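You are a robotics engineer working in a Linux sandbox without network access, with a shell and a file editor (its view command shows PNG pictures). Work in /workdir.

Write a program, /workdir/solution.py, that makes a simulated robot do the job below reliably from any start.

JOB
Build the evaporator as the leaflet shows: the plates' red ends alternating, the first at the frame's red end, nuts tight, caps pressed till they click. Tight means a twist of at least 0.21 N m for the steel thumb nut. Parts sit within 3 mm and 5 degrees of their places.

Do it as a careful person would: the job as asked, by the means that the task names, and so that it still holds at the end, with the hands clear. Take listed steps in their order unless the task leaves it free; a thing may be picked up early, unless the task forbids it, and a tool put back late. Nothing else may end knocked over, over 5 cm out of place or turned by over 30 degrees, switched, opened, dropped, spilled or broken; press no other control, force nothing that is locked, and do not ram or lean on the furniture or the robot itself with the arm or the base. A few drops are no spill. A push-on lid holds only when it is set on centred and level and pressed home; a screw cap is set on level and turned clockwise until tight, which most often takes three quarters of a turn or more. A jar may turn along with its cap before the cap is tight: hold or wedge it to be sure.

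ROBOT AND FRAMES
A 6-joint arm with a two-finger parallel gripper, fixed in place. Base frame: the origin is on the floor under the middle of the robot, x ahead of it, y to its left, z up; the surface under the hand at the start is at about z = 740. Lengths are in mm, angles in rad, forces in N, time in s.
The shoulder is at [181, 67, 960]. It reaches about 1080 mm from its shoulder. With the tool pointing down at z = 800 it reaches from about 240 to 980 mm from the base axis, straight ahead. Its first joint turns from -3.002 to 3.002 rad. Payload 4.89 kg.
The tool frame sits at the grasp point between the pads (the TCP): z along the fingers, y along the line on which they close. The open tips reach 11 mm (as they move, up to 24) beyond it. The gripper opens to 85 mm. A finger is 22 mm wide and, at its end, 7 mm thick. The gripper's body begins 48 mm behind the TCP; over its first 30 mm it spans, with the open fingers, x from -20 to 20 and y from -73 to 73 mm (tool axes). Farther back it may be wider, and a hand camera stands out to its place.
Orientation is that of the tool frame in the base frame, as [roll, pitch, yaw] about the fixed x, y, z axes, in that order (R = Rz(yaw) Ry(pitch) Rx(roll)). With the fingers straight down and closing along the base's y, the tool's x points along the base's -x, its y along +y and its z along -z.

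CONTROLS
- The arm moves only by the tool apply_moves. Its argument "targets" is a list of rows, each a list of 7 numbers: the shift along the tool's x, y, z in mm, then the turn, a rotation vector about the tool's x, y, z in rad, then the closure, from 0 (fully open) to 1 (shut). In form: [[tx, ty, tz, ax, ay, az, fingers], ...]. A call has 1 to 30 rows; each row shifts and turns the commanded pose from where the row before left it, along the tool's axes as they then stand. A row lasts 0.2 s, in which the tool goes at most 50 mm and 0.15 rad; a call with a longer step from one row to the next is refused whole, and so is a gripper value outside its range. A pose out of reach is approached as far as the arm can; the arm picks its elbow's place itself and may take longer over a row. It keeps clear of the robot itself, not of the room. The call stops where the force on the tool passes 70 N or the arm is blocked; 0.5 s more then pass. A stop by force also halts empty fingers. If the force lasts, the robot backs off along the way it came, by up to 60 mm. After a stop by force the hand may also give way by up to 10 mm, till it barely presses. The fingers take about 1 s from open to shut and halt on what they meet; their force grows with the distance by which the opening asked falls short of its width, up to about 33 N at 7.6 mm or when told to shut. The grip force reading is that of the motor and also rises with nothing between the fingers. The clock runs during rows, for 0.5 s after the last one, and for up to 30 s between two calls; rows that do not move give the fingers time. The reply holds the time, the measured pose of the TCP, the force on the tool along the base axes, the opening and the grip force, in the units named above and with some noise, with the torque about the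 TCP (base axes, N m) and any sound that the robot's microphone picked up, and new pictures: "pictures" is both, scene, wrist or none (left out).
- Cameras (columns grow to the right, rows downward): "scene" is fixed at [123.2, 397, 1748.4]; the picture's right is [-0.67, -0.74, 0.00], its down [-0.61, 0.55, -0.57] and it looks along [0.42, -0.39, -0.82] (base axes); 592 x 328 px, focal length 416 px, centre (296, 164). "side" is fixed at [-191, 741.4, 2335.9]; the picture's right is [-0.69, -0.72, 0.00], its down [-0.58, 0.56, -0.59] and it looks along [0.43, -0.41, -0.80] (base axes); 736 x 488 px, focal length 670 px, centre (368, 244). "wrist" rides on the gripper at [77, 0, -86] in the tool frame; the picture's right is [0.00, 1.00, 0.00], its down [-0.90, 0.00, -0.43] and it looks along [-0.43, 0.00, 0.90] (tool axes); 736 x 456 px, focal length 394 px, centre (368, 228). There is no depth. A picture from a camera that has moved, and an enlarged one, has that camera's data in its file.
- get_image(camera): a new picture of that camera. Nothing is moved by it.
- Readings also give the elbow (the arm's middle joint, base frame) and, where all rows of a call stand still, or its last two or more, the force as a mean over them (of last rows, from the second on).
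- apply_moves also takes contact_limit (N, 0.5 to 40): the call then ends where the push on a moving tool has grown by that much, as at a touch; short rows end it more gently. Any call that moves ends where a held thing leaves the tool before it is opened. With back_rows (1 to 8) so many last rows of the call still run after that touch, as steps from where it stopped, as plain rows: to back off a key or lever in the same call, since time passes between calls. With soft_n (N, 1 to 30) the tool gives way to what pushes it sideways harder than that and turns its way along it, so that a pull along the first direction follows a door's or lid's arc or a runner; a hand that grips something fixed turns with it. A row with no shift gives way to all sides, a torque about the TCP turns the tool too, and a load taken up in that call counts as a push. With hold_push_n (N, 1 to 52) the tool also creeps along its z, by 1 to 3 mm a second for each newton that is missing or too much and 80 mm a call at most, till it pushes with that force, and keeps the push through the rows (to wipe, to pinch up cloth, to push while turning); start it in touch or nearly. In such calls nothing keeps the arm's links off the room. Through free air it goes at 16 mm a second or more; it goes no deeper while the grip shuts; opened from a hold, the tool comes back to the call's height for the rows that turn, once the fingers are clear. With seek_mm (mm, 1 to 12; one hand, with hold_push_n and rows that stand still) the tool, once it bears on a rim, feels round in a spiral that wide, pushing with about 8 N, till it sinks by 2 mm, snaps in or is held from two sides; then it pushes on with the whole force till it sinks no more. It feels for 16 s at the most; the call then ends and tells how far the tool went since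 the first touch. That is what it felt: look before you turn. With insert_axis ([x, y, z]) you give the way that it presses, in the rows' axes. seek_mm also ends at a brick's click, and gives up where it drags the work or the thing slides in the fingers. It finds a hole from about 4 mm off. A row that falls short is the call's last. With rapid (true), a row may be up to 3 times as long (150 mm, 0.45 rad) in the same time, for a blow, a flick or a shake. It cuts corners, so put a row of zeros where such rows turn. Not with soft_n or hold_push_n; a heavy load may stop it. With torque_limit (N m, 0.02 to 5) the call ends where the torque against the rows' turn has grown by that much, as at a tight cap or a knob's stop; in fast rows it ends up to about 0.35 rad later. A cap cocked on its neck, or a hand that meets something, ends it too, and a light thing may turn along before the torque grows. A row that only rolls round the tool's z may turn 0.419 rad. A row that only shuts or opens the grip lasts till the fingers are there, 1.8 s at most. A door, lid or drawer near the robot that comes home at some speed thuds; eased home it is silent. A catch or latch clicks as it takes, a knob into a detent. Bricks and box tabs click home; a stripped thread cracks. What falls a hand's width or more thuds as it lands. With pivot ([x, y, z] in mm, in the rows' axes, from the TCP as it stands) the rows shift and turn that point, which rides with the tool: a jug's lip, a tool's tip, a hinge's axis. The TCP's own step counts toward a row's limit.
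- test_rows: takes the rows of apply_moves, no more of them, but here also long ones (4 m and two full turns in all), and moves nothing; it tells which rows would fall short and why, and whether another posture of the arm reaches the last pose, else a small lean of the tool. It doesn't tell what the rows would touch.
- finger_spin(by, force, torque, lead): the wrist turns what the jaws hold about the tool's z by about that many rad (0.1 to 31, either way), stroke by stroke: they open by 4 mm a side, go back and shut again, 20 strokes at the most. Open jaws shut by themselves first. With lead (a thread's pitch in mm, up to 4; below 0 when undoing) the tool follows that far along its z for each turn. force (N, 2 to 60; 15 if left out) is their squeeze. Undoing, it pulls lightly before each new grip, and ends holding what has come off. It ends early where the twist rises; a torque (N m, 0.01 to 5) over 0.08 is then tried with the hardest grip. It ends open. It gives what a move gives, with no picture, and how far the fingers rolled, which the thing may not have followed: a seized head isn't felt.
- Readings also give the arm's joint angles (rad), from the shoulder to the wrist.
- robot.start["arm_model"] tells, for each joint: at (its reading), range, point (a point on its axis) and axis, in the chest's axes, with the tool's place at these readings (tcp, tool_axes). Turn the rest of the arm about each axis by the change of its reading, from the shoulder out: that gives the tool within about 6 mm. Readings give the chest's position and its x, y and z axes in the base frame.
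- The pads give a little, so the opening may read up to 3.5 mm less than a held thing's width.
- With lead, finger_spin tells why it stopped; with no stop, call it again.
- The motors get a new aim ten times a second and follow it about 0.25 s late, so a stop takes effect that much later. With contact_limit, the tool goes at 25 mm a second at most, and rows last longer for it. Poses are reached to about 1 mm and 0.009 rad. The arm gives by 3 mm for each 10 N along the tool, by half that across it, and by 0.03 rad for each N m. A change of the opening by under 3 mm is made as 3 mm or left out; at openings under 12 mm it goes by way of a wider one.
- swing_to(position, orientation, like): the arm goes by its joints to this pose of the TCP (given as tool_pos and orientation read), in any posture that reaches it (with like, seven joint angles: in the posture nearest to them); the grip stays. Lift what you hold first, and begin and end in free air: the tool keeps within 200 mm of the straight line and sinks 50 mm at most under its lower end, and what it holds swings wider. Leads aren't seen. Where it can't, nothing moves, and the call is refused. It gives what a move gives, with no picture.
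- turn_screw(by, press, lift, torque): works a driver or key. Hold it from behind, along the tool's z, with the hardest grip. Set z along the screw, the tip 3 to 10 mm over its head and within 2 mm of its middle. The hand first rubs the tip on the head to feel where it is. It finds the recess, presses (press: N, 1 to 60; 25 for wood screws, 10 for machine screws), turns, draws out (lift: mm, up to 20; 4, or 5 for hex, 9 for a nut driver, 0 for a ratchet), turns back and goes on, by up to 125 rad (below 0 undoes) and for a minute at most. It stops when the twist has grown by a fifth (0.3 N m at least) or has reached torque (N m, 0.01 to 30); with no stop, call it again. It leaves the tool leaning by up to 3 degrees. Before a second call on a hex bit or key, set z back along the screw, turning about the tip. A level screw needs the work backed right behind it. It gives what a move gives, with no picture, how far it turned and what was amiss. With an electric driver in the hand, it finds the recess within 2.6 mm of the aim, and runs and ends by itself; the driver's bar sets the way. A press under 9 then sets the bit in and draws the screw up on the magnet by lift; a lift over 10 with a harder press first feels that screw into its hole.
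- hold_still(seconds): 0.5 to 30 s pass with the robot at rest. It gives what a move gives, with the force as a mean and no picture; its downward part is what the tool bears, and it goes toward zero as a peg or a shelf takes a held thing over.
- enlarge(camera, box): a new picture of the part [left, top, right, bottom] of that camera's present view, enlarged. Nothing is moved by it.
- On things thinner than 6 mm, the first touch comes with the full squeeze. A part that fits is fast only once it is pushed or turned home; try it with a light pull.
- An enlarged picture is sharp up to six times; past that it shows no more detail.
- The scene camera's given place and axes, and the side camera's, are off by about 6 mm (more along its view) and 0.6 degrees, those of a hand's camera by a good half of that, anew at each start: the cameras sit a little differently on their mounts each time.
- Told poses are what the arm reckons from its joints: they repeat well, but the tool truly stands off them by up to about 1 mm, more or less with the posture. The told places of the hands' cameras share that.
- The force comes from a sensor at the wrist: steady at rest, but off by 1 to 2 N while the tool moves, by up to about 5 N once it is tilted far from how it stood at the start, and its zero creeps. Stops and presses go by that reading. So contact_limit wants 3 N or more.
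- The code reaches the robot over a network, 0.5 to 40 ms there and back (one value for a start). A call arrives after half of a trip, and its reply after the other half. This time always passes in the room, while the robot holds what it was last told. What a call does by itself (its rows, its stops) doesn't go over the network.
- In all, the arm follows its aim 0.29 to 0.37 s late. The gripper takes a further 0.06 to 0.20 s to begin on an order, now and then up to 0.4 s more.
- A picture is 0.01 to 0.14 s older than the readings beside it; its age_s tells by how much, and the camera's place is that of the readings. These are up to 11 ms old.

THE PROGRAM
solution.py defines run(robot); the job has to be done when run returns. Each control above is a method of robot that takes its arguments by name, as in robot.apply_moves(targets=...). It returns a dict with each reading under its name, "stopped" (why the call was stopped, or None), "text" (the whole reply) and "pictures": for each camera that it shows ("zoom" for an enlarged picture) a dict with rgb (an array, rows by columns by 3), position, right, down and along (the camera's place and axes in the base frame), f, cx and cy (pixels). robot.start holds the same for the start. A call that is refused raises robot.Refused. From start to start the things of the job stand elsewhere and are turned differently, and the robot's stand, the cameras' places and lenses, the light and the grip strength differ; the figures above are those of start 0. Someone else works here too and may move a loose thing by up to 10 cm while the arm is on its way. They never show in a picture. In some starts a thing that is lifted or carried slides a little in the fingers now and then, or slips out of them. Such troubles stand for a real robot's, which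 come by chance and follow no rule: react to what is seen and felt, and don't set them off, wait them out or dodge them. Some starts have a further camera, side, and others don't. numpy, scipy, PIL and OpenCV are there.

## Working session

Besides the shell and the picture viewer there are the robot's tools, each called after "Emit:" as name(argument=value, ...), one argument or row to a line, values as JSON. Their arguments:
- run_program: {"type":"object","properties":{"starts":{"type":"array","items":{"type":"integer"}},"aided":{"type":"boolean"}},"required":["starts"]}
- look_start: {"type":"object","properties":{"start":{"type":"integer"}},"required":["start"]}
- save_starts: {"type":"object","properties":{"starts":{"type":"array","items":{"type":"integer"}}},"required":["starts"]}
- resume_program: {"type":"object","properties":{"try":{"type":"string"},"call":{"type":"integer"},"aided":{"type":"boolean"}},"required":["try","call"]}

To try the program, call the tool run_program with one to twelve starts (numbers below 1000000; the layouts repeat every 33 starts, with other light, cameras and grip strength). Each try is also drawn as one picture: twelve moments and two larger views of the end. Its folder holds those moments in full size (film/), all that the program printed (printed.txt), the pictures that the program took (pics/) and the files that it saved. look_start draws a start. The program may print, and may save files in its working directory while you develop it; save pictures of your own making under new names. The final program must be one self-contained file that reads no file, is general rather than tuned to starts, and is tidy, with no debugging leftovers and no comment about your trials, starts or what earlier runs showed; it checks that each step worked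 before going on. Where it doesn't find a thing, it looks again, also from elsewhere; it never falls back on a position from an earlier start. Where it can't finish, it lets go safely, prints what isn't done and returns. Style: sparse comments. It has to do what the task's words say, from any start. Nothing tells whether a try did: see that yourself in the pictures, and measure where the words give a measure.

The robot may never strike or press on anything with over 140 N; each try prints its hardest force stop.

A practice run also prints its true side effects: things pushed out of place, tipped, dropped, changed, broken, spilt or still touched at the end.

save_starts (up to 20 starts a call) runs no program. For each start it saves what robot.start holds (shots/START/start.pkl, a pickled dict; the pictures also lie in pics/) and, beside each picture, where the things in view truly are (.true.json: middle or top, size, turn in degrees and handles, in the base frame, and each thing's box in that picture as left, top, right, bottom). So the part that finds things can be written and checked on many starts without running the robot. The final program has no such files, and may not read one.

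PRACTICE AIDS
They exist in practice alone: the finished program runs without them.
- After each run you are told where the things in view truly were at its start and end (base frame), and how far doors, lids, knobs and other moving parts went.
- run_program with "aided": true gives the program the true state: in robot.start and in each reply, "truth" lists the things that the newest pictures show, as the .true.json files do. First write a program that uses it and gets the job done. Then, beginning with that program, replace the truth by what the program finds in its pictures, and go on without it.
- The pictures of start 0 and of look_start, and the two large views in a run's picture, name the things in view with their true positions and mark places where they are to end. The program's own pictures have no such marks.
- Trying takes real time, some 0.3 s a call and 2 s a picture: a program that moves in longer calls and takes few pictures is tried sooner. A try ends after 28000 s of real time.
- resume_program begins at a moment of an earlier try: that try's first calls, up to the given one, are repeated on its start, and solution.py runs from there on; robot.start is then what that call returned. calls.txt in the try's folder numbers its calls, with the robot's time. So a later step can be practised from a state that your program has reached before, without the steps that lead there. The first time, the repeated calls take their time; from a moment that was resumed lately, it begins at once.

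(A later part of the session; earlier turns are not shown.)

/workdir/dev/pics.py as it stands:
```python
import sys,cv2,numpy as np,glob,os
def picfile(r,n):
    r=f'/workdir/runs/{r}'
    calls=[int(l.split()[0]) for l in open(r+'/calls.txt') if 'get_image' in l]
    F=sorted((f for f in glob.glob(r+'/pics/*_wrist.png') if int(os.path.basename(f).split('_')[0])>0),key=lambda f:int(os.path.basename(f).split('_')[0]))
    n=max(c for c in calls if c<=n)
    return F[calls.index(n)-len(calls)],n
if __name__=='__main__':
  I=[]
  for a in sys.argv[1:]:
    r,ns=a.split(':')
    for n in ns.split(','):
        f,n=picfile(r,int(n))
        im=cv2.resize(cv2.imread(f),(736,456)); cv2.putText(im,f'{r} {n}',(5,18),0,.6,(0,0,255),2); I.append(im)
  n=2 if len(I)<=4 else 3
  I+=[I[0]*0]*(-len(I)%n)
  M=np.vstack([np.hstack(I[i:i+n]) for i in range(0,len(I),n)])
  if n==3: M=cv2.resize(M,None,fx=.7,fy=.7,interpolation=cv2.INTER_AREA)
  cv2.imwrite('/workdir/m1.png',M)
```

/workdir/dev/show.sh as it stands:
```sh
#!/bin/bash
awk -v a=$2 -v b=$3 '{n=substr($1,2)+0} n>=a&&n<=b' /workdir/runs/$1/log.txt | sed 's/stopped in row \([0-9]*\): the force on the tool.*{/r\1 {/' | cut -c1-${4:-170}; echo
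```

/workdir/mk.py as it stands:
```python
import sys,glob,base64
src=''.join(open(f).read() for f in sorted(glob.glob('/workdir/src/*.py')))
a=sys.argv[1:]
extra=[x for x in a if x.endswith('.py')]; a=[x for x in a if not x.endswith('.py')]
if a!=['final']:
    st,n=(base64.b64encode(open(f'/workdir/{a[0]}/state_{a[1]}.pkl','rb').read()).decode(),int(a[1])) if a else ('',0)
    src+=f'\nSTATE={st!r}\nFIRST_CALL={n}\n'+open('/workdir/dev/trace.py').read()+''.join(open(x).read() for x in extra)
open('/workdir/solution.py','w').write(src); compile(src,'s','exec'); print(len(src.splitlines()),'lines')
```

```bash
cd /workdir && grep -h -B2 -A4 SLIPPED runs/03[01]_*/log.txt | cut -c1-200
```

```text
[221 314.8s]    held True share 1.00 n 104 firm 23 z 739.8 moved [0.68, -0.13, 0.41] [-0.1  0.2 -0.2] gap 12.0
[222 316.3s]    ! {} [430.0, -469.7, 862.6] F [0.3, 0.7, -0.3] gap 0.0 stopped in row 5: the held thing left the tool; the commande {}
[222 316.3s] SLIPPED pressure plate gap 0.0 [ 430.  -469.7  862.6]
[225 319.9s] PUT ASIDE at [ 430.3 -469.3  874.3]
[227 322.8s] SEARCHED pressure plate 2 [('pressure plate', '[ 430.3 -469.3  740.1] y46.6 tilt0.1')]
[227 322.8s]  take pressure plate [ 430.3 -469.3  740.1] y46.6 tilt0.1
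[238 335.1s]    held True share 1.00 n 104 firm 23 z 739.8 moved [-0.38, 0.23, 0.13] [0.1 0.1 0.1] gap 12.0
--
[42 55.5s]    held True share 0.99 n 96 firm 16 z 753.9 moved [-0.53, 0.1, -0.02] [-0.2 -0.1 -0.1] gap 55.7
[43 57.2s]    ! {} [214.0, -482.5, 868.3] F [0.0, -0.4, -0.4] gap 16.5 stopped in row 6: the held thing left the tool; the commande {}
[43 57.2s] SLIPPED channel plate gap 16.5 [ 214.  -482.5  868.3]
[46 60.9s] PUT ASIDE at [ 214.1 -482.6  873.5]
[48 63.2s] SEARCHED channel plate 2 [('channel plate', '[595.2 -96.8 754.4] y-129.7 tilt0.0'), ('channel plate', '[ 780.9 -261.   754. ] y-130.6 tilt0.0'), ('channel plate', '[ 718.7 -206.1  754. ] y-
[48 63.2s]  take channel plate [ 214.8 -482.2  754.5] y-130.1 tilt0.0
[60 77.2s]    held True share 0.99 n 98 firm 18 z 753.6 moved [-0.4, 0.64, -0.01] [-0.  -0.1  0.1] gap 56.0
--
[251 351.6s]    held True share 1.00 n 35 firm 11 z 740.2 moved [-0.15, 0.12, -0.0] [ 0.  0. -0.] gap 26.9
[252 353.3s]    ! {} [753.7, 74.3, 875.0] F [0.0, 0.2, 0.0] gap 0.0 stopped in row 6: the held thing left the tool; the commande {}
[252 353.3s] SLIPPED nut gap 0.0 [753.7  74.3 875. ]
[255 356.9s] PUT ASIDE at [753.6  74.4 875.1]
[257 358.4s] SEARCHED nut 2 [('nut', '[ 938.8 -161.4  740. ] y-0.0 tilt0.0'), ('nut', '[ 877.5 -115.3  740. ] y-0.0 tilt0.0'), ('nut', '[774.4  57.1 740. ] y0.0 tilt0.0'), ('nut', '[778.8 -26.3 740. ]
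[257 358.4s]  take nut [774.4  57.1 740. ] y0.0 tilt0.0
[268 373.6s]    held True share 0.97 n 34 firm 11 z 740.3 moved [-0.38, -0.45, -0.0] [0. 0. 0.] gap 26.9
--
[95 131.9s]    held True share 0.97 n 108 firm 25 z 753.6 moved [0.02, 0.89, -0.25] [-0.   0.   0.1] gap 56.0
[96 133.9s]    ! {} [580.8, -165.5, 869.1] F [0.7, -0.7, 0.4] gap 37.5 stopped in row 6: the held thing left the tool; the commande {'heard': 'thud'}
[96 133.9s] SLIPPED channel plate gap 37.5 [ 580.8 -165.5  869.1]
[99 137.5s] PUT ASIDE at [ 580.8 -165.5  874. ]
[101 140.0s] SEARCHED channel plate 2 [('channel plate', '[ 190.8 -575.8  754. ] y-131.0 tilt0.0'), ('channel plate', '[ 697.5 -281.7  754.2] y-134.4 tilt0.0'), ('channel plate', '[ 320.8 -680.6  754.
[101 140.0s]  take channel plate [ 581.4 -165.4  754.3] y-134.6 tilt0.0
[116 156.6s]    held True share 0.98 n 108 firm 26 z 753.3 moved [-0.17, -0.31, -0.1] [0.2 0.1 0.3] gap 56.0
--
[173 255.1s]    held True share 0.98 n 107 firm 25 z 753.7 moved [0.03, -0.22, 0.15] [ 0.  -0.1  0. ] gap 56.2
[174 256.7s]    ! {} [685.4, -395.3, 851.5] F [0.4, 0.0, 0.6] gap 4.3 stopped in row 5: the held thing left the tool; the commande {}
[174 256.7s] SLIPPED channel plate gap 4.3 [ 685.4 -395.3  851.5]
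[177 260.2s] PUT ASIDE at [ 685.5 -395.4  873.9]
[179 263.1s] SEARCHED channel plate 2 [('channel plate', '[ 347.7 -757.2  754.2] y-131.3 tilt0.0'), ('channel plate', '[ 685.1 -394.7  754.2] y-134.6 tilt0.0')]
[179 263.1s]  take channel plate [ 685.1 -394.7  754.2] y-134.6 tilt0.0
[189 274.8s]    held True share 0.98 n 107 firm 25 z 753.6 moved [-0.33, -0.27, -0.07] [ 0.1 -0.   0. ] gap 55.4
--
[811 1219.1s]  take -> True share 1.00 n 22 firm 5 z 739.6 gap 21.2 lean 0.00 roll -0.03
[812 1220.7s]    ! {} [227.0, -722.2, 883.0] F [0.4, -0.4, 0.6] gap 0.0 stopped in row 5: the held thing left the tool; the commande {'heard': 'thud'}
[812 1220.7s] SLIPPED cap gap 0.0 [ 227.  -722.2  883. ]
[815 1224.3s] PUT ASIDE at [ 226.9 -722.3  883. ]
[817 1225.8s] SEARCHED cap 2 [('cap', '[ 196.4 -872.6  740. ] y-0.0 tilt0.0'), ('cap', '[ 138.4 -758.7  740. ] y0.0 tilt0.0')]
[817 1225.8s]  take cap [ 138.4 -758.7  740. ] y0.0 tilt0.0
[827 1236.2s]    held True share 1.00 n 24 firm 6 z 739.9 moved [-0.72, -0.78, 0.0] [ 0. -0. -0.] gap 21.2
--
[155 226.2s]    for [0.0, 0.0]
[157 230.4s]    ! {'contact_limit': 8} [473.0, -465.3, 836.1] F [0.6, 0.5, -0.2] gap 34.0 stopped in row 8: the held thing left the tool; the commande {}
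[157 230.4s] SLIPPED channel plate gap 34.0 [ 473.  -465.3  836.1]
[160 234.2s] PUT ASIDE at [ 473.4 -465.4  873.9]
[161 234.2s]    frame True share 0.78 n 81 firm 6 z 740.4 off [-0.11, 0.38, 0.36] moved [0.0, 0.0] 0.0
[161 234.2s]  seated True share 0.98 n 98 firm 28 z 784.0 [ 0.1 -0.2  0. ] r[-0.9 -0.2  0.1]
[161 234.2s] STEP plate 7
```

```bash
cd /workdir && dev/show.sh 031_start70 60 165 | cut -c1-200 | grep -v "frame True\|  for " 
```

```text
[64 91.5s]    held True share 0.99 n 97 firm 16 z 753.4 moved [0.3, -0.7, -0.14] [-0.1 -0.  -0. ] gap 56.1
[65 93.5s]  take -> True share 0.99 n 97 firm 16 z 753.4 gap 56.1 lean 0.01 roll 0.74
[67 99.0s]    held True share 1.00 n 98 firm 17 z 855.7 moved [0.12, -0.01, 0.08] [-0.3 -0.1 -0. ] gap 56.1
[67 99.0s]    frame False share 0.00 n 0 firm 0 z 740.0 off [0.0, 0.0, 0.0] moved [0.0, 0.0] 0.0
[74 111.1s]    ! {'contact_limit': 5} [472.6, -465.5, 787.7] F [0.6, -0.3, 1.2] gap 56.1 r14 {}
[74 111.1s]  placed: over by [-0.3  0.2  6.3] F [ 0.6 -0.3  1.2]
[77 114.1s]  seated True share 0.97 n 181 firm 57 z 767.9 [-0.2  0.4 -0.1] r[ 0.1 -0.2  0.1]
[77 114.1s] STEP plate 3
[77 114.1s]  take channel plate [ 569.2 -193.5  754.1] y-134.1 tilt0.0
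[86 124.3s]    held True share 0.98 n 94 firm 14 z 753.6 moved [0.16, -0.1, -0.14] [ 0.1 -0.1 -0.1] gap 55.6
[87 126.3s]  take -> True share 0.98 n 94 firm 14 z 753.6 gap 55.6 lean 0.01 roll -1.41
[89 128.0s]    held True share 1.00 n 96 firm 15 z 856.4 moved [-0.13, -0.02, 0.03] [-0.7  0.1 -0. ] gap 55.6
[89 128.0s]    frame False share 0.00 n 0 firm 0 z 740.0 off [0.0, 0.0, 0.0] moved [0.0, 0.0] -0.0
[93 136.5s]    ! {'contact_limit': 5} [473.3, -465.3, 791.8] F [0.6, 0.5, 0.4] gap 55.6 r13 {}
[93 136.5s]  placed: over by [ 0.3 -0.   7.1] F [0.6 0.5 0.4]
[96 139.7s]  seated True share 0.98 n 170 firm 58 z 772.2 [0.1 0.7 0.2] r[-0.1  0.2  0.1]
[96 139.7s] STEP plate 4
[96 139.7s]  take channel plate [ 202.6 -545.1  754.2] y-138.9 tilt0.0
[105 152.6s]    held True share 0.98 n 94 firm 13 z 753.6 moved [-0.03, 0.1, -0.45] [-0.1  0.   0. ] gap 56.1
[106 154.5s]  take -> True share 0.98 n 94 firm 13 z 753.6 gap 56.1 lean 0.00 roll 0.87
[108 159.9s]    held True share 1.00 n 96 firm 15 z 856.4 moved [0.14, -0.0, 0.05] [-0.  -0.1 -0. ] gap 56.1
[108 159.9s]    frame False share 0.00 n 0 firm 0 z 740.0 off [0.0, 0.0, 0.0] moved [0.0, 0.0] -0.0
[115 171.6s]    ! {'contact_limit': 5} [473.5, -465.3, 795.2] F [0.0, -0.4, -0.4] gap 56.1 r12 {}
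[115 171.6s]  placed: over by [0.2 0.1 6.5] F [ 0.  -0.4 -0.4]
[118 174.8s]  seated True share 0.97 n 181 firm 56 z 776.2 [-0.  -0.3  0.2] r[-0.1 -0.   0.1]
[118 174.8s] STEP plate 5
[118 174.8s]  take channel plate [ 628.3 -251.8  754.2] y-133.1 tilt0.0
[130 188.1s]    held True share 0.97 n 94 firm 14 z 753.9 moved [-0.2, 0.43, -0.1] [0.7 0.2 0.2] gap 56.1
[131 190.1s]  take -> True share 0.97 n 94 firm 14 z 753.9 gap 56.1 lean 0.01 roll -1.46
[133 191.6s]    held True share 0.99 n 96 firm 16 z 856.8 moved [-0.0, 0.0, -0.0] [ 0.2  0.1 -0. ] gap 56.1
[133 191.6s]    frame False share 0.00 n 0 firm 0 z 740.0 off [0.0, 0.0, 0.0] moved [0.0, 0.0] -0.0
[140 203.1s]    ! {'contact_limit': 5} [472.4, -465.5, 799.7] F [0.4, 0.2, -0.6] gap 56.1 r11 {}
[140 203.1s]  placed: over by [-0.3  0.3  7.2] F [ 0.4  0.2 -0.6]
[143 206.1s]  seated True share 0.98 n 170 firm 58 z 780.2 [0.2 0.3 0.2] r[0.1 0.2 0.1]
[143 206.1s] STEP plate 6
[143 206.1s]  take channel plate [ 259.2 -605.1  754.3] y-137.7 tilt0.0
[152 218.9s]    held True share 0.98 n 94 firm 13 z 753.6 moved [0.35, 0.06, -0.34] [-0.  -0.  -0.2] gap 55.6
[153 220.9s]  take -> True share 0.98 n 94 firm 13 z 753.6 gap 55.6 lean 0.01 roll 0.95
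[155 226.2s]    held True share 0.99 n 101 firm 16 z 851.4 moved [0.08, 0.05, -4.91] [ 0.4 -0.4 -0. ] gap 56.1
[155 226.2s]    frame False share 0.67 n 14 firm 0 z 740.0 off [-0.09, 0.1, 0.0] moved [0.0, 0.0] 0.0
[157 230.4s]    ! {'contact_limit': 8} [473.0, -465.3, 836.1] F [0.6, 0.5, -0.2] gap 34.0 stopped in row 8: the held thing left the tool; the commande {}
[157 230.4s] SLIPPED channel plate gap 34.0 [ 473.  -465.3  836.1]
[160 234.2s] PUT ASIDE at [ 473.4 -465.4  873.9]
[161 234.2s]  seated True share 0.98 n 98 firm 28 z 784.0 [ 0.1 -0.2  0. ] r[-0.9 -0.2  0.1]
[161 234.2s] STEP plate 7
[161 234.2s]  take channel plate [ 687.3 -310.7  754. ] y-134.4 tilt0.0
```

```bash
cd /workdir && python mk.py
```

```text
1522 lines
```

Emit:
run_program(
  starts=[71,72,73,74,75,76,77,78,79,80,81,82],
)

```text
start 71: the program ran to its end; ended at 1465 s after 977 calls; force stops 0; side effects: none; picture: runs/032_start71/film.png
truly, at the start (base frame, mm): evaporator frame middle [463.0, -546.0, 780.0], turned -127.0 degrees; channel plate middle [511.0, -217.0, 756.0], turned -132.0 degrees; channel plate middle [145.0, -571.0, 756.0], turned -136.0 degrees; channel plate middle [571.0, -274.0, 756.0], turned -133.0 degrees; channel plate middle [203.0, -630.0, 756.0], turned -137.0 degrees; channel plate middle [632.0, -331.0, 756.0], turned -132.0 degrees; channel plate middle [262.0, -689.0, 756.0], turned -136.0 degrees; channel plate middle [692.0, -388.0, 756.0], turned -133.0 degrees; channel plate middle [320.0, -748.0, 756.0], turned -137.0 degrees; blue pressure plate middle [359.0, -395.0, 756.0], turned -135.0 degrees; steel thumb nut middle [638.0, -50.0, 748.0], turned 66.0 degrees; steel thumb nut middle [712.0, -174.0, 748.0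], turned 5.0 degrees; steel thumb nut middle [888.0, -247.0, 748.0], turned -96.0 degrees; steel thumb nut middle [866.0, -402.0, 748.0], turned -179.0 degrees; yellow port cap middle [149.0, -763.0, 749.0], turned 153.0 degrees; yellow port cap middle [80.0, -843.0, 749.0], turned -24.0 degrees
truly, at the end (base frame, mm): evaporator frame middle [463.0, -546.0, 780.0], turned -127.0 degrees; channel plate middle [463.0, -546.0, 766.0], turned -127.0 degrees; channel plate middle [463.0, -546.0, 769.0], turned 53.0 degrees; channel plate middle [463.0, -546.0, 773.0], turned -127.0 degrees; channel plate middle [462.0, -546.0, 776.0], turned 53.0 degrees; channel plate middle [462.0, -546.0, 780.0], turned -127.0 degrees; channel plate middle [463.0, -546.0, 784.0], turned 53.0 degrees; channel plate middle [463.0, -546.0, 788.0], turned -127.0 degrees; channel plate middle [463.0, -546.0, 792.0], turned 53.0 degrees; blue pressure plate middle [462.0, -546.0, 810.0], turned -127.0 degrees; steel thumb nut middle [446.0, -492.0, 808.0], turned 29.0 degrees; steel thumb nut middle [480.0, -600.0, 808.0], turned -11.0 degrees; steel thumb nut middle [406.0, -544.0, 808.0], turned 70.0 degrees; steel thumb nut middle [519.0, -547.0, 808.0], turned 145.0 degrees; yellow port cap middle [410.0, -593.0, 820.0], turned -162.0 degrees; yellow port cap middle [493.0, -483.0, 820.0], turned 119.0 degrees
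The evaporator is built.
977 aims2@76 miss press@220 search press@220+2 slip nut@445 search nut@448+6 standup lying nut@467 slip cap@878 search cap@881+2 standup cap@896 seek@969

start 72: the program ran to its end; ended at 1314 s after 906 calls; force stops 0; side effects: none; picture: runs/032_start72/film.png
truly, at the start (base frame, mm): evaporator frame middle [501.0, -438.0, 780.0], turned -147.0 degrees; channel plate middle [539.0, -96.0, 756.0], turned -134.0 degrees; channel plate middle [209.0, -491.0, 756.0], turned -143.0 degrees; channel plate middle [597.0, -156.0, 756.0], turned -135.0 degrees; channel plate middle [261.0, -556.0, 756.0], turned -144.0 degrees; channel plate middle [655.0, -216.0, 756.0], turned -134.0 degrees; channel plate middle [313.0, -621.0, 756.0], turned -143.0 degrees; channel plate middle [712.0, -275.0, 756.0], turned -135.0 degrees; channel plate middle [364.0, -686.0, 756.0], turned -144.0 degrees; blue pressure plate middle [371.0, -301.0, 756.0], turned -129.0 degrees; steel thumb nut middle [742.0, 21.0, 748.0], turned -95.0 degrees; steel thumb nut middle [708.0, -46.0, 748.0], turned 68.0 degrees; steel thumb nut middle [830.0, -182.0, 748.0], turned -94.0 degrees; steel thumb nut middle [798.0, -377.0, 748.0], turned -143.0 degrees; yellow port cap middle [117.0, -626.0, 749.0], turned -68.0 degrees; yellow port cap middle [139.0, -739.0, 749.0], turned -76.0 degrees
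truly, at the end (base frame, mm): evaporator frame middle [500.0, -437.0, 780.0], turned -147.0 degrees; channel plate middle [500.0, -438.0, 766.0], turned -147.0 degrees; channel plate middle [500.0, -438.0, 769.0], turned 33.0 degrees; channel plate middle [500.0, -438.0, 773.0], turned -147.0 degrees; channel plate middle [500.0, -438.0, 776.0], turned 33.0 degrees; channel plate middle [500.0, -438.0, 780.0], turned -147.0 degrees; channel plate middle [501.0, -437.0, 784.0], turned 33.0 degrees; channel plate middle [500.0, -438.0, 788.0], turned -147.0 degrees; channel plate middle [500.0, -438.0, 792.0], turned 33.0 degrees; blue pressure plate middle [500.0, -437.0, 810.0], turned -147.0 degrees; steel thumb nut middle [498.0, -494.0, 808.0], turned -151.0 degrees; steel thumb nut middle [503.0, -381.0, 808.0], turned 31.0 degrees; steel thumb nut middle [447.0, -417.0, 808.0], turned 59.0 degrees; steel thumb nut middle [553.0, -458.0, 808.0], turned 43.0 degrees; yellow port cap middle [435.0, -464.0, 820.0], turned -36.0 degrees; yellow port cap middle [550.0, -388.0, 820.0], turned -23.0 degrees
The evaporator is built.
906

start 73: the program ran to its end; ended at 1303 s after 859 calls; force stops 0; side effects: none; picture: runs/032_start73/film.png
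truly, at the start (base frame, mm): evaporator frame middle [494.0, -548.0, 780.0], turned -144.0 degrees; channel plate middle [545.0, -215.0, 756.0], turned -137.0 degrees; channel plate middle [132.0, -601.0, 756.0], turned -133.0 degrees; channel plate middle [600.0, -277.0, 756.0], turned -138.0 degrees; channel plate middle [194.0, -656.0, 756.0], turned -134.0 degrees; channel plate middle [656.0, -339.0, 756.0], turned -137.0 degrees; channel plate middle [256.0, -712.0, 756.0], turned -133.0 degrees; channel plate middle [711.0, -400.0, 756.0], turned -138.0 degrees; channel plate middle [318.0, -767.0, 756.0], turned -134.0 degrees; blue pressure plate middle [361.0, -402.0, 756.0], turned -131.0 degrees; steel thumb nut middle [676.0, -129.0, 748.0], turned -71.0 degrees; steel thumb nut middle [803.0, -170.0, 748.0], turned -79.0 degrees; steel thumb nut middle [712.0, -177.0, 748.0], turned -142.0 degrees; steel thumb nut middle [861.0, -298.0, 748.0], turned 146.0 degrees; yellow port cap middle [-7.0, -739.0, 749.0], turned 140.0 degrees; yellow port cap middle [76.0, -847.0, 749.0], turned -122.0 degrees
truly, at the end (base frame, mm): evaporator frame middle [494.0, -548.0, 780.0], turned -144.0 degrees; channel plate middle [494.0, -548.0, 766.0], turned -144.0 degrees; channel plate middle [493.0, -548.0, 769.0], turned 37.0 degrees; channel plate middle [494.0, -547.0, 773.0], turned -144.0 degrees; channel plate middle [493.0, -548.0, 777.0], turned 36.0 degrees; channel plate middle [493.0, -548.0, 781.0], turned -144.0 degrees; channel plate middle [493.0, -548.0, 785.0], turned 36.0 degrees; channel plate middle [493.0, -548.0, 789.0], turned -144.0 degrees; channel plate middle [493.0, -548.0, 793.0], turned 36.0 degrees; blue pressure plate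 middle [493.0, -548.0, 811.0], turned -144.0 degrees; steel thumb nut middle [493.0, -491.0, 808.0], turned -104.0 degrees; steel thumb nut middle [440.0, -530.0, 808.0], turned -123.0 degrees; steel thumb nut middle [494.0, -604.0, 808.0], turned -175.0 degrees; steel thumb nut middle [548.0, -565.0, 808.0], turned 113.0 degrees; yellow port cap middle [429.0, -578.0, 820.0], turned 176.0 degrees; yellow port cap middle [540.0, -496.0, 820.0], turned -64.0 degrees
The evaporator is built.
859 seek@824 seek@851

start 74: the program ran to its end; ended at 1320 s after 914 calls; force stops 0; side effects: none; picture: runs/032_start74/film.png
truly, at the start (base frame, mm): evaporator frame middle [544.0, -544.0, 780.0], turned -126.0 degrees; channel plate middle [588.0, -216.0, 756.0], turned -125.0 degrees; channel plate middle [199.0, -561.0, 756.0], turned -138.0 degrees; channel plate middle [655.0, -265.0, 756.0], turned -126.0 degrees; channel plate middle [256.0, -621.0, 756.0], turned -139.0 degrees; channel plate middle [722.0, -314.0, 756.0], turned -125.0 degrees; channel plate middle [313.0, -682.0, 756.0], turned -138.0 degrees; channel plate middle [789.0, -363.0, 756.0], turned -126.0 degrees; channel plate middle [370.0, -742.0, 756.0], turned -139.0 degrees; blue pressure plate middle [441.0, -422.0, 756.0], turned -131.0 degrees; steel thumb nut middle [821.0, -110.0, 748.0], turned 134.0 degrees; steel thumb nut middle [721.0, -88.0, 748.0], turned -144.0 degrees; steel thumb nut middle [875.0, -228.0, 748.0], turned 171.0 degrees; steel thumb nut middle [844.0, -503.0, 748.0], turned -69.0 degrees; yellow port cap middle [208.0, -771.0, 749.0], turned 80.0 degrees; yellow port cap middle [90.0, -790.0, 749.0], turned -138.0 degrees
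truly, at the end (base frame, mm): evaporator frame middle [544.0, -544.0, 780.0], turned -126.0 degrees; channel plate middle [544.0, -544.0, 766.0], turned -126.0 degrees; channel plate middle [543.0, -545.0, 769.0], turned 54.0 degrees; channel plate middle [544.0, -544.0, 773.0], turned -126.0 degrees; channel plate middle [543.0, -544.0, 777.0], turned 54.0 degrees; channel plate middle [543.0, -544.0, 784.0], turned 54.0 degrees; channel plate middle [544.0, -543.0, 781.0], turned -126.0 degrees; channel plate middle [544.0, -543.0, 792.0], turned 54.0 degrees; channel plate middle [544.0, -543.0, 788.0], turned -126.0 degrees; blue pressure plate middle [544.0, -544.0, 810.0], turned -126.0 degrees; steel thumb nut middle [562.0, -598.0, 808.0], turned 96.0 degrees; steel thumb nut middle [526.0, -490.0, 808.0], turned -154.0 degrees; steel thumb nut middle [487.0, -544.0, 808.0], turned 26.0 degrees; steel thumb nut middle [600.0, -544.0, 808.0], turned 16.0 degrees; yellow port cap middle [493.0, -592.0, 820.0], turned 111.0 degrees; yellow port cap middle [515.0, -608.0, 820.0], turned -64.0 degrees
The evaporator is built.
914 aims3@131 aims2@187 aims3@255 miss nut@286 search nut@286+2 seek@436 seek@833 seek@906

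start 75: the program ran to its end; ended at 1229 s after 836 calls; force stops 0; side effects: none; picture: runs/032_start75/film.png
truly, at the start (base frame, mm): evaporator frame middle [632.0, -413.0, 780.0], turned -127.0 degrees; channel plate middle [685.0, -61.0, 756.0], turned -141.0 degrees; channel plate middle [272.0, -449.0, 756.0], turned -134.0 degrees; channel plate middle [736.0, -126.0, 756.0], turned -142.0 degrees; channel plate middle [332.0, -506.0, 756.0], turned -135.0 degrees; channel plate middle [787.0, -192.0, 756.0], turned -141.0 degrees; channel plate middle [392.0, -563.0, 756.0], turned -134.0 degrees; channel plate middle [838.0, -257.0, 756.0], turned -142.0 degrees; channel plate middle [453.0, -621.0, 756.0], turned -135.0 degrees; blue pressure plate middle [512.0, -285.0, 756.0], turned -142.0 degrees; steel thumb nut middle [902.0, 58.0, 748.0], turned 140.0 degrees; steel thumb nut middle [829.0, 49.0, 748.0], turned -8.0 degrees; steel thumb nut middle [909.0, -12.0, 748.0], turned -46.0 degrees; steel thumb nut middle [890.0, -100.0, 748.0], turned 3.0 degrees; yellow port cap middle [156.0, -578.0, 749.0], turned -64.0 degrees; yellow port cap middle [255.0, -675.0, 749.0], turned -131.0 degrees
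truly, at the end (base frame, mm): evaporator frame middle [632.0, -413.0, 780.0], turned -127.0 degrees; channel plate middle [632.0, -413.0, 773.0], turned -128.0 degrees; channel plate middle [632.0, -413.0, 766.0], turned -128.0 degrees; channel plate middle [631.0, -413.0, 781.0], turned -128.0 degrees; channel plate middle [632.0, -414.0, 769.0], turned 52.0 degrees; channel plate middle [631.0, -414.0, 788.0], turned -128.0 degrees; channel plate middle [631.0, -413.0, 777.0], turned 52.0 degrees; channel plate middle [632.0, -413.0, 792.0], turned 52.0 degrees; channel plate middle [632.0, -413.0, 785.0], turned 52.0 degrees; blue pressure plate middle [631.0, -413.0, 810.0], turned 52.0 degrees; steel thumb nut middle [575.0, -411.0, 808.0], turned 2.0 degrees; steel thumb nut middle [615.0, -359.0, 808.0], turned -45.0 degrees; steel thumb nut middle [688.0, -415.0, 808.0], turned -160.0 degrees; steel thumb nut middle [648.0, -467.0, 808.0], turned -35.0 degrees; yellow port cap middle [578.0, -460.0, 820.0], turned -22.0 degrees; yellow port cap middle [600.0, -476.0, 820.0], turned -78.0 degrees
The evaporator is built.
836 seek@808

start 76: the program ran to its end; ended at 1478 s after 1026 calls; force stops 0; side effects: evap cap1 on the floor; picture: runs/032_start76/film.png
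truly, at the start (base frame, mm): evaporator frame middle [600.0, -439.0, 780.0], turned -133.0 degrees; channel plate middle [639.0, -124.0, 756.0], turned -124.0 degrees; channel plate middle [239.0, -492.0, 756.0], turned -135.0 degrees; channel plate middle [706.0, -173.0, 756.0], turned -125.0 degrees; channel plate middle [299.0, -550.0, 756.0], turned -136.0 degrees; channel plate middle [773.0, -222.0, 756.0], turned -124.0 degrees; channel plate middle [359.0, -608.0, 756.0], turned -135.0 degrees; channel plate middle [841.0, -270.0, 756.0], turned -125.0 degrees; channel plate middle [418.0, -665.0, 756.0], turned -136.0 degrees; blue pressure plate middle [448.0, -263.0, 756.0], turned -135.0 degrees; steel thumb nut middle [715.0, 8.0, 748.0], turned -151.0 degrees; steel thumb nut middle [810.0, 26.0, 748.0], turned 119.0 degrees; steel thumb nut middle [892.0, -29.0, 748.0], turned -172.0 degrees; steel thumb nut middle [1006.0, -123.0, 748.0], turned 107.0 degrees; yellow port cap middle [233.0, -694.0, 749.0], turned -144.0 degrees; yellow port cap middle [124.0, -572.0, 749.0], turned 52.0 degrees
truly, at the end (base frame, mm): evaporator frame middle [600.0, -439.0, 780.0], turned -133.0 degrees; channel plate middle [600.0, -439.0, 769.0], turned 46.0 degrees; channel plate middle [599.0, -440.0, 766.0], turned -134.0 degrees; channel plate middle [600.0, -440.0, 776.0], turned 46.0 degrees; channel plate middle [600.0, -439.0, 773.0], turned -134.0 degrees; channel plate middle [600.0, -439.0, 784.0], turned 46.0 degrees; channel plate middle [600.0, -439.0, 780.0], turned -134.0 degrees; channel plate middle [600.0, -439.0, 792.0], turned 46.0 degrees; channel plate middle [600.0, -440.0, 788.0], turned -134.0 degrees; blue pressure plate middle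 [600.0, -439.0, 810.0], turned -134.0 degrees; steel thumb nut middle [590.0, -384.0, 808.0], turned 174.0 degrees; steel thumb nut middle [611.0, -495.0, 808.0], turned 75.0 degrees; steel thumb nut middle [544.0, -432.0, 808.0], turned 38.0 degrees; steel thumb nut middle [656.0, -447.0, 808.0], turned -58.0 degrees; yellow port cap middle [542.0, -480.0, 820.0], turned -108.0 degrees; yellow port cap middle [-1024.0, -814.0, 10.0], turned 0.0 degrees
Stopped: a cap is nowhere to be seen. Not done: cap 4.
1026 search cap@778+27 search cap@829+29 miss cap@866 search cap@866+21 search cap@909+27 search cap@958+65

start 77: the program ran to its end; ended at 1511 s after 1030 calls; force stops 0; side effects: none; picture: runs/032_start77/film.png
truly, at the start (base frame, mm): evaporator frame middle [536.0, -534.0, 780.0], turned -122.0 degrees; channel plate middle [576.0, -245.0, 756.0], turned -122.0 degrees; channel plate middle [227.0, -598.0, 756.0], turned -133.0 degrees; channel plate middle [645.0, -291.0, 756.0], turned -123.0 degrees; channel plate middle [289.0, -654.0, 756.0], turned -134.0 degrees; channel plate middle [714.0, -337.0, 756.0], turned -122.0 degrees; channel plate middle [350.0, -710.0, 756.0], turned -133.0 degrees; channel plate middle [784.0, -383.0, 756.0], turned -123.0 degrees; channel plate middle [411.0, -766.0, 756.0], turned -134.0 degrees; blue pressure plate middle [398.0, -423.0, 756.0], turned -146.0 degrees; steel thumb nut middle [799.0, -78.0, 748.0], turned 84.0 degrees; steel thumb nut middle [792.0, -170.0, 748.0], turned 123.0 degrees; steel thumb nut middle [934.0, -303.0, 748.0], turned -104.0 degrees; steel thumb nut middle [999.0, -291.0, 748.0], turned 136.0 degrees; yellow port cap middle [250.0, -859.0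, 749.0], turned 67.0 degrees; yellow port cap middle [236.0, -799.0, 749.0], turned -4.0 degrees
truly, at the end (base frame, mm): evaporator frame middle [536.0, -534.0, 780.0], turned -122.0 degrees; channel plate middle [536.0, -534.0, 766.0], turned -122.0 degrees; channel plate middle [536.0, -535.0, 769.0], turned 58.0 degrees; channel plate middle [536.0, -535.0, 773.0], turned -122.0 degrees; channel plate middle [536.0, -535.0, 776.0], turned 58.0 degrees; channel plate middle [535.0, -534.0, 780.0], turned -122.0 degrees; channel plate middle [536.0, -535.0, 784.0], turned 58.0 degrees; channel plate middle [536.0, -535.0, 788.0], turned -122.0 degrees; channel plate middle [536.0, -535.0, 792.0], turned 58.0 degrees; blue pressure plate middle [536.0, -534.0, 810.0], turned -122.0 degrees; steel thumb nut middle [515.0, -482.0, 808.0], turned 52.0 degrees; steel thumb nut middle [558.0, -587.0, 808.0], turned 99.0 degrees; steel thumb nut middle [480.0, -538.0, 808.0], turned 57.0 degrees; steel thumb nut middle [593.0, -531.0, 808.0], turned 100.0 degrees; yellow port cap middle [250.0, -859.0, 749.0], turned 67.0 degrees; yellow port cap middle [414.0, -658.0, 750.0], turned -70.0 degrees
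Stopped: no cap could be picked up. Not done: cap 2, cap 3, cap 4.
1030 slip chann@92 search chann@95+2 seek@264 seek@361 seek@427 seek@822 slip cap@839 seated False@849 search cap@849+2 miss lying@859 search cap@859+2 miss lying@869 search cap@869+2 miss lying@883 search cap@883+2 miss lying@894 search cap@894+2 miss lying@906 search cap@906+2 miss lying@916 search cap@916+2 miss lying@927 search cap@927+2 miss lying@937 search cap@937+2 miss lying@949 search cap@949+2 miss lying@959 search cap@959+2 miss lying@970 search cap@970+2 miss lying@980 search cap@980+2 miss lying@991 search cap@991+2 miss lying@1002 search cap@1002+2 miss lying@1016 search cap@1016+2 miss lying@1027

start 78: the program ran to its end; ended at 1181 s after 805 calls; force stops 0; side effects: none; picture: runs/032_start78/film.png
truly, at the start (base frame, mm): evaporator frame middle [592.0, -582.0, 780.0], turned -133.0 degrees; channel plate middle [663.0, -319.0, 756.0], turned -130.0 degrees; channel plate middle [272.0, -674.0, 756.0], turned -125.0 degrees; channel plate middle [725.0, -374.0, 756.0], turned -131.0 degrees; channel plate middle [341.0, -720.0, 756.0], turned -126.0 degrees; channel plate middle [787.0, -429.0, 756.0], turned -130.0 degrees; channel plate middle [410.0, -766.0, 756.0], turned -125.0 degrees; channel plate middle [849.0, -484.0, 756.0], turned -131.0 degrees; channel plate middle [479.0, -812.0, 756.0], turned -126.0 degrees; blue pressure plate middle [482.0, -494.0, 756.0], turned -137.0 degrees; steel thumb nut middle [905.0, -269.0, 748.0], turned 80.0 degrees; steel thumb nut middle [815.0, -143.0, 748.0], turned 41.0 degrees; steel thumb nut middle [862.0, -305.0, 748.0], turned 77.0 degrees; steel thumb nut middle [1026.0, -415.0, 748.0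], turned -51.0 degrees; yellow port cap middle [176.0, -864.0, 749.0], turned 44.0 degrees; yellow port cap middle [330.0, -875.0, 749.0], turned -148.0 degrees
truly, at the end (base frame, mm): evaporator frame middle [592.0, -582.0, 780.0], turned -134.0 degrees; channel plate middle [592.0, -582.0, 766.0], turned -134.0 degrees; channel plate middle [592.0, -581.0, 769.0], turned 46.0 degrees; channel plate middle [593.0, -582.0, 773.0], turned -133.0 degrees; channel plate middle [592.0, -581.0, 777.0], turned 47.0 degrees; channel plate middle [592.0, -581.0, 785.0], turned 47.0 degrees; channel plate middle [591.0, -582.0, 781.0], turned -134.0 degrees; channel plate middle [592.0, -582.0, 793.0], turned 46.0 degrees; channel plate middle [591.0, -582.0, 789.0], turned -134.0 degrees; blue pressure plate middle [593.0, -582.0, 811.0], turned -133.0 degrees; steel thumb nut middle [536.0, -574.0, 808.0], turned 45.0 degrees; steel thumb nut middle [582.0, -526.0, 808.0], turned 8.0 degrees; steel thumb nut middle [603.0, -637.0, 808.0], turned 43.0 degrees; steel thumb nut middle [648.0, -589.0, 808.0], turned 18.0 degrees; yellow port cap middle [535.0, -622.0, 820.0], turned 81.0 degrees; yellow port cap middle [630.0, -522.0, 820.0], turned -107.0 degrees
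The evaporator is built.
805 seek@457

start 79: the program ran to its end; ended at 1190 s after 823 calls; force stops 0; side effects: none; picture: runs/032_start79/film.png
truly, at the start (base frame, mm): evaporator frame middle [560.0, -392.0, 780.0], turned -135.0 degrees; channel plate middle [611.0, -97.0, 756.0], turned -134.0 degrees; channel plate middle [191.0, -444.0, 756.0], turned -133.0 degrees; channel plate middle [669.0, -156.0, 756.0], turned -135.0 degrees; channel plate middle [253.0, -499.0, 756.0], turned -134.0 degrees; channel plate middle [728.0, -215.0, 756.0], turned -134.0 degrees; channel plate middle [315.0, -554.0, 756.0], turned -133.0 degrees; channel plate middle [786.0, -274.0, 756.0], turned -135.0 degrees; channel plate middle [377.0, -609.0, 756.0], turned -134.0 degrees; blue pressure plate middle [407.0, -298.0, 756.0], turned -138.0 degrees; steel thumb nut middle [697.0, 40.0, 748.0], turned -9.0 degrees; steel thumb nut middle [728.0, -11.0, 748.0], turned -44.0 degrees; steel thumb nut middle [871.0, -158.0, 748.0], turned -118.0 degrees; steel thumb nut middle [899.0, -346.0, 748.0], turned 45.0 degrees; yellow port cap middle [140.0, -605.0, 749.0], turned 85.0 degrees; yellow port cap middle [273.0, -745.0, 749.0], turned -29.0 degrees
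truly, at the end (base frame, mm): evaporator frame middle [560.0, -392.0, 780.0], turned -135.0 degrees; channel plate middle [560.0, -393.0, 773.0], turned -135.0 degrees; channel plate middle [560.0, -392.0, 766.0], turned -135.0 degrees; channel plate middle [560.0, -393.0, 781.0], turned -135.0 degrees; channel plate middle [559.0, -392.0, 769.0], turned 45.0 degrees; channel plate middle [560.0, -393.0, 789.0], turned -135.0 degrees; channel plate middle [560.0, -392.0, 777.0], turned 45.0 degrees; channel plate middle [560.0, -393.0, 793.0], turned 45.0 degrees; channel plate middle [559.0, -392.0, 785.0], turned 45.0 degrees; blue pressure plate middle [560.0, -392.0, 811.0], turned -135.0 degrees; steel thumb nut middle [551.0, -336.0, 808.0], turned -52.0 degrees; steel thumb nut middle [570.0, -448.0, 808.0], turned -83.0 degrees; steel thumb nut middle [504.0, -383.0, 808.0], turned -153.0 degrees; steel thumb nut middle [616.0, -401.0, 808.0], turned 29.0 degrees; yellow port cap middle [502.0, -432.0, 820.0], turned 120.0 degrees; yellow port cap middle [521.0, -451.0, 820.0], turned 19.0 degrees
The evaporator is built.
823

start 80: the program ran to its end; ended at 1305 s after 929 calls; force stops 0; side effects: none; picture: runs/032_start80/film.png
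truly, at the start (base frame, mm): evaporator frame middle [446.0, -520.0, 780.0], turned -147.0 degrees; channel plate middle [484.0, -201.0, 756.0], turned -135.0 degrees; channel plate middle [97.0, -527.0, 756.0], turned -136.0 degrees; channel plate middle [542.0, -261.0, 756.0], turned -136.0 degrees; channel plate middle [156.0, -586.0, 756.0], turned -137.0 degrees; channel plate middle [599.0, -322.0, 756.0], turned -135.0 degrees; channel plate middle [214.0, -645.0, 756.0], turned -136.0 degrees; channel plate middle [656.0, -382.0, 756.0], turned -136.0 degrees; channel plate middle [273.0, -704.0, 756.0], turned -137.0 degrees; blue pressure plate middle [304.0, -400.0, 756.0], turned -118.0 degrees; steel thumb nut middle [605.0, -44.0, 748.0], turned -158.0 degrees; steel thumb nut middle [730.0, -236.0, 748.0], turned -6.0 degrees; steel thumb nut middle [688.0, -148.0, 748.0], turned 180.0 degrees; steel thumb nut middle [810.0, -123.0, 748.0], turned -11.0 degrees; yellow port cap middle [96.0, -733.0, 749.0], turned -71.0 degrees; yellow port cap middle [106.0, -828.0, 749.0], turned -115.0 degrees
truly, at the end (base frame, mm): evaporator frame middle [446.0, -520.0, 780.0], turned -147.0 degrees; channel plate middle [446.0, -520.0, 766.0], turned -147.0 degrees; channel plate middle [446.0, -521.0, 769.0], turned 33.0 degrees; channel plate middle [445.0, -520.0, 773.0], turned -147.0 degrees; channel plate middle [446.0, -521.0, 776.0], turned 33.0 degrees; channel plate middle [446.0, -521.0, 780.0], turned -147.0 degrees; channel plate middle [446.0, -520.0, 784.0], turned 33.0 degrees; channel plate middle [446.0, -520.0, 788.0], turned -147.0 degrees; channel plate middle [446.0, -520.0, 792.0], turned 33.0 degrees; blue pressure plate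 middle [446.0, -520.0, 810.0], turned -147.0 degrees; steel thumb nut middle [449.0, -464.0, 808.0], turned 157.0 degrees; steel thumb nut middle [393.0, -500.0, 808.0], turned 159.0 degrees; steel thumb nut middle [444.0, -577.0, 808.0], turned 133.0 degrees; steel thumb nut middle [499.0, -541.0, 808.0], turned 147.0 degrees; yellow port cap middle [381.0, -546.0, 820.0], turned -48.0 degrees; yellow port cap middle [497.0, -471.0, 820.0], turned -62.0 degrees
The evaporator is built.
929 slip chann@45 search chann@48+2 seek@405

start 81: the program ran to its end; ended at 1263 s after 860 calls; force stops 0; side effects: none; picture: runs/032_start81/film.png
truly, at the start (base frame, mm): evaporator frame middle [566.0, -420.0, 780.0], turned -134.0 degrees; channel plate middle [661.0, -82.0, 756.0], turned -144.0 degrees; channel plate middle [266.0, -481.0, 756.0], turned -146.0 degrees; channel plate middle [707.0, -151.0, 756.0], turned -145.0 degrees; channel plate middle [313.0, -549.0, 756.0], turned -147.0 degrees; channel plate middle [754.0, -219.0, 756.0], turned -144.0 degrees; channel plate middle [360.0, -618.0, 756.0], turned -146.0 degrees; channel plate middle [801.0, -288.0, 756.0], turned -145.0 degrees; channel plate middle [407.0, -686.0, 756.0], turned -147.0 degrees; blue pressure plate middle [455.0, -325.0, 756.0], turned -138.0 degrees; steel thumb nut middle [939.0, -38.0, 748.0], turned -22.0 degrees; steel thumb nut middle [848.0, -19.0, 748.0], turned -137.0 degrees; steel thumb nut middle [886.0, -59.0, 748.0], turned -56.0 degrees; steel thumb nut middle [923.0, -403.0, 748.0], turned -135.0 degrees; yellow port cap middle [93.0, -633.0, 749.0], turned 151.0 degrees; yellow port cap middle [214.0, -738.0, 749.0], turned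 131.0 degrees
truly, at the end (base frame, mm): evaporator frame middle [566.0, -420.0, 780.0], turned -134.0 degrees; channel plate middle [567.0, -420.0, 773.0], turned -134.0 degrees; channel plate middle [566.0, -420.0, 766.0], turned -134.0 degrees; channel plate middle [566.0, -420.0, 776.0], turned 46.0 degrees; channel plate middle [566.0, -420.0, 769.0], turned 46.0 degrees; channel plate middle [566.0, -419.0, 784.0], turned 46.0 degrees; channel plate middle [566.0, -420.0, 780.0], turned -134.0 degrees; channel plate middle [566.0, -419.0, 792.0], turned 46.0 degrees; channel plate middle [566.0, -420.0, 788.0], turned -134.0 degrees; blue pressure plate middle [566.0, -420.0, 810.0], turned -134.0 degrees; steel thumb nut middle [510.0, -412.0, 808.0], turned 124.0 degrees; steel thumb nut middle [556.0, -364.0, 808.0], turned -170.0 degrees; steel thumb nut middle [576.0, -475.0, 808.0], turned -98.0 degrees; steel thumb nut middle [622.0, -428.0, 808.0], turned -89.0 degrees; yellow port cap middle [508.0, -460.0, 820.0], turned -172.0 degrees; yellow port cap middle [528.0, -479.0, 820.0], turned 176.0 degrees
The evaporator is built.
860

start 82: the program ran to its end; ended at 1211 s after 825 calls; force stops 0; side effects: none; picture: runs/032_start82/film.png
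truly, at the start (base frame, mm): evaporator frame middle [627.0, -544.0, 780.0], turned -130.0 degrees; channel plate middle [651.0, -219.0, 756.0], turned -133.0 degrees; channel plate middle [284.0, -615.0, 756.0], turned -128.0 degrees; channel plate middle [709.0, -278.0, 756.0], turned -134.0 degrees; channel plate middle [350.0, -666.0, 756.0], turned -129.0 degrees; channel plate middle [768.0, -336.0, 756.0], turned -133.0 degrees; channel plate middle [416.0, -716.0, 756.0], turned -128.0 degrees; channel plate middle [827.0, -395.0, 756.0], turned -134.0 degrees; channel plate middle [482.0, -766.0, 756.0], turned -129.0 degrees; blue pressure plate middle [485.0, -454.0, 756.0], turned -141.0 degrees; steel thumb nut middle [826.0, -184.0, 748.0], turned -92.0 degrees; steel thumb nut middle [883.0, -127.0, 748.0], turned -8.0 degrees; steel thumb nut middle [901.0, -242.0, 748.0], turned -37.0 degrees; steel thumb nut middle [955.0, -201.0, 748.0], turned -110.0 degrees; yellow port cap middle [213.0, -909.0, 749.0], turned 144.0 degrees; yellow port cap middle [273.0, -899.0, 749.0], turned 144.0 degrees
truly, at the end (base frame, mm): evaporator frame middle [627.0, -544.0, 780.0], turned -130.0 degrees; channel plate middle [627.0, -544.0, 766.0], turned -130.0 degrees; channel plate middle [626.0, -545.0, 770.0], turned 50.0 degrees; channel plate middle [627.0, -545.0, 773.0], turned -130.0 degrees; channel plate middle [626.0, -544.0, 777.0], turned 50.0 degrees; channel plate middle [626.0, -545.0, 781.0], turned -130.0 degrees; channel plate middle [627.0, -545.0, 785.0], turned 50.0 degrees; channel plate middle [627.0, -545.0, 789.0], turned -130.0 degrees; channel plate middle [626.0, -544.0, 793.0], turned 50.0 degrees; blue pressure plate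 middle [627.0, -545.0, 811.0], turned -130.0 degrees; steel thumb nut middle [613.0, -489.0, 808.0], turned -122.0 degrees; steel thumb nut middle [641.0, -599.0, 808.0], turned -49.0 degrees; steel thumb nut middle [571.0, -540.0, 808.0], turned -64.0 degrees; steel thumb nut middle [684.0, -549.0, 808.0], turned -140.0 degrees; yellow port cap middle [661.0, -483.0, 820.0], turned -156.0 degrees; yellow port cap middle [681.0, -501.0, 820.0], turned -176.0 degrees
The evaporator is built.
825 miss nut@400 search nut@400+2 seek@770
```

```bash
cd /workdir && head -5 runs/032_start76/log.txt | cut -c1-250; grep -n '!' runs/032_start76/log.txt | grep -v "contact_limit\|torque_limit" | cut -c1-250 | head -20; dev/show.sh 032_start76 770 915 | cut -c1-250; python dev/pics.py 032_start76:0 2>&1 | tail -1; ls runs/032_start76/pics | head -20
```

```text
[0 0.0s] STEP finding the parts
[31 36.7s] BEGIN mount [1.1 0.8 3.9] [-0.21, -0.05, 0.22] frame [ 599.2 -439.   740. ] y-133.6 tilt0.0 leaflet 1 [8, 1, 4, 4, 0, 0]
[31 36.7s]    nut [(715, 8, 654), (1005, -123, 953), (892, -29, 832), (812, 27, 752)]
[31 36.7s]    cap [(123, -571, 574), (434, -830, 910), (259, -757, 783), (233, -692, 713)]
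[31 36.7s] STEP plate 1
234:[775 1148.2s]    ! {} [431.4, -246.5, 873.9] F [-0.8, 0.4, -0.7] gap 85.1  {'heard': 'thud, thud, thud'}
250:[837 1237.3s]    ! {} [-32.2, -664.2, 1060.2] F [-0.8, 0.0, 0.2] gap 85.1  {'out of reach, approached as far as the arm can': "row 15 (row 15: the arm would meet the robot's body; short by 19.0 mm and 0.017 rad)"}
282:[966 1405.7s]    ! {} [-28.4, -660.8, 1059.6] F [-0.3, 0.9, -0.4] gap 85.1  {'out of reach, approached as far as the arm can': "row 18 (row 18: the arm would meet the robot's body; short by 24.0 mm and 0.017 rad)"}
[775 1148.2s]    ! {} [431.4, -246.5, 873.9] F [-0.8, 0.4, -0.7] gap 85.1  {'heard': 'thud, thud, thud'}
[778 1153.1s] PUT ASIDE at [ 431.4 -246.6  873.8]
[805 1191.2s] SEARCHED cap 27 [('cap', '[ 258.7 -758.3  740. ] y-0.0 tilt0.0'), ('cap', '[ 232.1 -693.   740. ] y0.0 tilt0.0'), ('cap', '[ 433.6 -831.2  740. ] y-0.0 tilt
[805 1191.2s]  take cap [ 232.1 -693.   740. ] y0.0 tilt0.0
[818 1204.5s]    held True share 1.00 n 22 firm 5 z 740.1 moved [-0.36, -0.45, 0.0] [ 0.  0. -0.] gap 21.1
[819 1206.4s]  take -> True share 1.00 n 22 firm 5 z 740.1 gap 21.1 lean 0.00 roll 0.05
[821 1209.1s]    held True share 1.00 n 22 firm 5 z 849.1 moved [-0.07, -0.01, -0.23] [ 0. -0.  0.] gap 21.1
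[821 1209.1s]    frame True share 0.99 n 93 firm 36 z 795.4 off [-0.79, 0.03, -0.64] moved [0.0, 0.0] 0.0
[821 1209.1s]    post share 1.00 n 32 firm 16 z 740.0 off [-0.9, 0.06, 0.0]
[825 1215.3s]    ! {'contact_limit': 5} [541.0, -479.1, 844.7] F [-0.7, 0.3, -0.4] gap 21.1 r8 {}
[825 1215.3s]  placed: over by [-0.2  0.2  1.4] F [-0.7  0.3 -0.4]
[826 1217.9s]    ! {'contact_limit': 17} [541.1, -479.2, 843.4] F [-0.1, 0.5, -0.4] gap 21.1 r11 {'heard': 'snap'}
[829 1220.6s]    frame True share 0.93 n 62 firm 20 z 794.9 off [-0.71, -0.11, -1.13] moved [0.0, 0.0] 0.0
[829 1220.6s]  seated True share 1.00 n 48 firm 20 z 810.5 [ 0.6 -0.7 -0. ] r[-0.  0.  0.]
[829 1220.6s]  sounds ['thud, thud, thud', 'snap']
[829 1220.6s] STEP cap 2
[837 1237.3s]    ! {} [-32.2, -664.2, 1060.2] F [-0.8, 0.0, 0.2] gap 85.1  {'out of reach, approached as far as the arm can': "row 15 (row 15: the arm would meet the robo
[858 1258.6s] SEARCHED cap 29 [('cap', '[ 434. -830.  740.] y-0.0 tilt0.0'), ('cap', '[ 258.3 -758.2  740. ] y-0.0 tilt0.0')]
[858 1258.6s]  take cap [ 258.3 -758.2  740. ] y-0.0 tilt0.0
[866 1267.7s]  take -> False share 0.00 n 0 firm 0 z 740.0 gap 39.6 lean 0.00 roll -0.05
[887 1296.7s] SEARCHED cap 21 [('cap', '[ 434.5 -831.1  740. ] y-0.0 tilt0.0'), ('cap', '[ 331.9 -710.   740. ] y-0.0 tilt0.0')]
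[887 1296.7s]  take cap [ 331.9 -710.   740. ] y-0.0 tilt0.0
[898 1307.8s]    held True share 1.00 n 22 firm 5 z 740.4 moved [-0.56, -0.09, 0.0] [-0. -0.  0.] gap 21.4
[899 1309.7s]  take -> True share 1.00 n 22 firm 5 z 740.4 gap 21.4 lean 0.00 roll 0.45
[901 1312.4s]    held True share 1.00 n 22 firm 5 z 849.6 moved [-0.05, 0.0, 0.0] [-0. -0. -0.] gap 21.4
[901 1312.4s]    frame True share 0.95 n 72 firm 29 z 795.5 off [-1.01, -0.1, -0.49] moved [0.0, 0.0] 0.0
[901 1312.4s]    post share 1.00 n 32 firm 16 z 740.0 off [-1.29, -0.2, 0.0]
[905 1318.5s]    ! {'contact_limit': 5} [559.9, -497.4, 843.9] F [-1.0, -0.4, 0.7] gap 21.4 r8 {}
[905 1318.5s]  placed: over by [-0.3  0.5  1.5] F [-1.  -0.4  0.7]
[906 1321.2s]    ! {'contact_limit': 17} [560.1, -497.9, 842.7] F [-0.5, -0.8, -0.1] gap 21.1 r11 {'heard': 'snap'}
[909 1323.9s]    frame True share 0.96 n 65 firm 21 z 794.8 off [-0.99, -0.1, -1.2] moved [0.0, 0.0] 0.0
[909 1323.9s]  seated True share 0.81 n 39 firm 13 z 810.5 [ 0.9 -1.  -0. ] r[-0.  0.  0.]
[909 1323.9s]  sounds ['snap']
[909 1323.9s] STEP cap 3

ValueError: max() iterable argument is empty
000_scene.json
000_scene.png
000_side.json
000_side.png
000_wrist.json
000_wrist.png
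003_wrist.json
003_wrist.png
006_wrist.json
006_wrist.png
008_wrist.json
008_wrist.png
010_wrist.json
010_wrist.png
013_wrist.json
013_wrist.png
015_wrist.json
015_wrist.png
017_wrist.json
017_wrist.png
```

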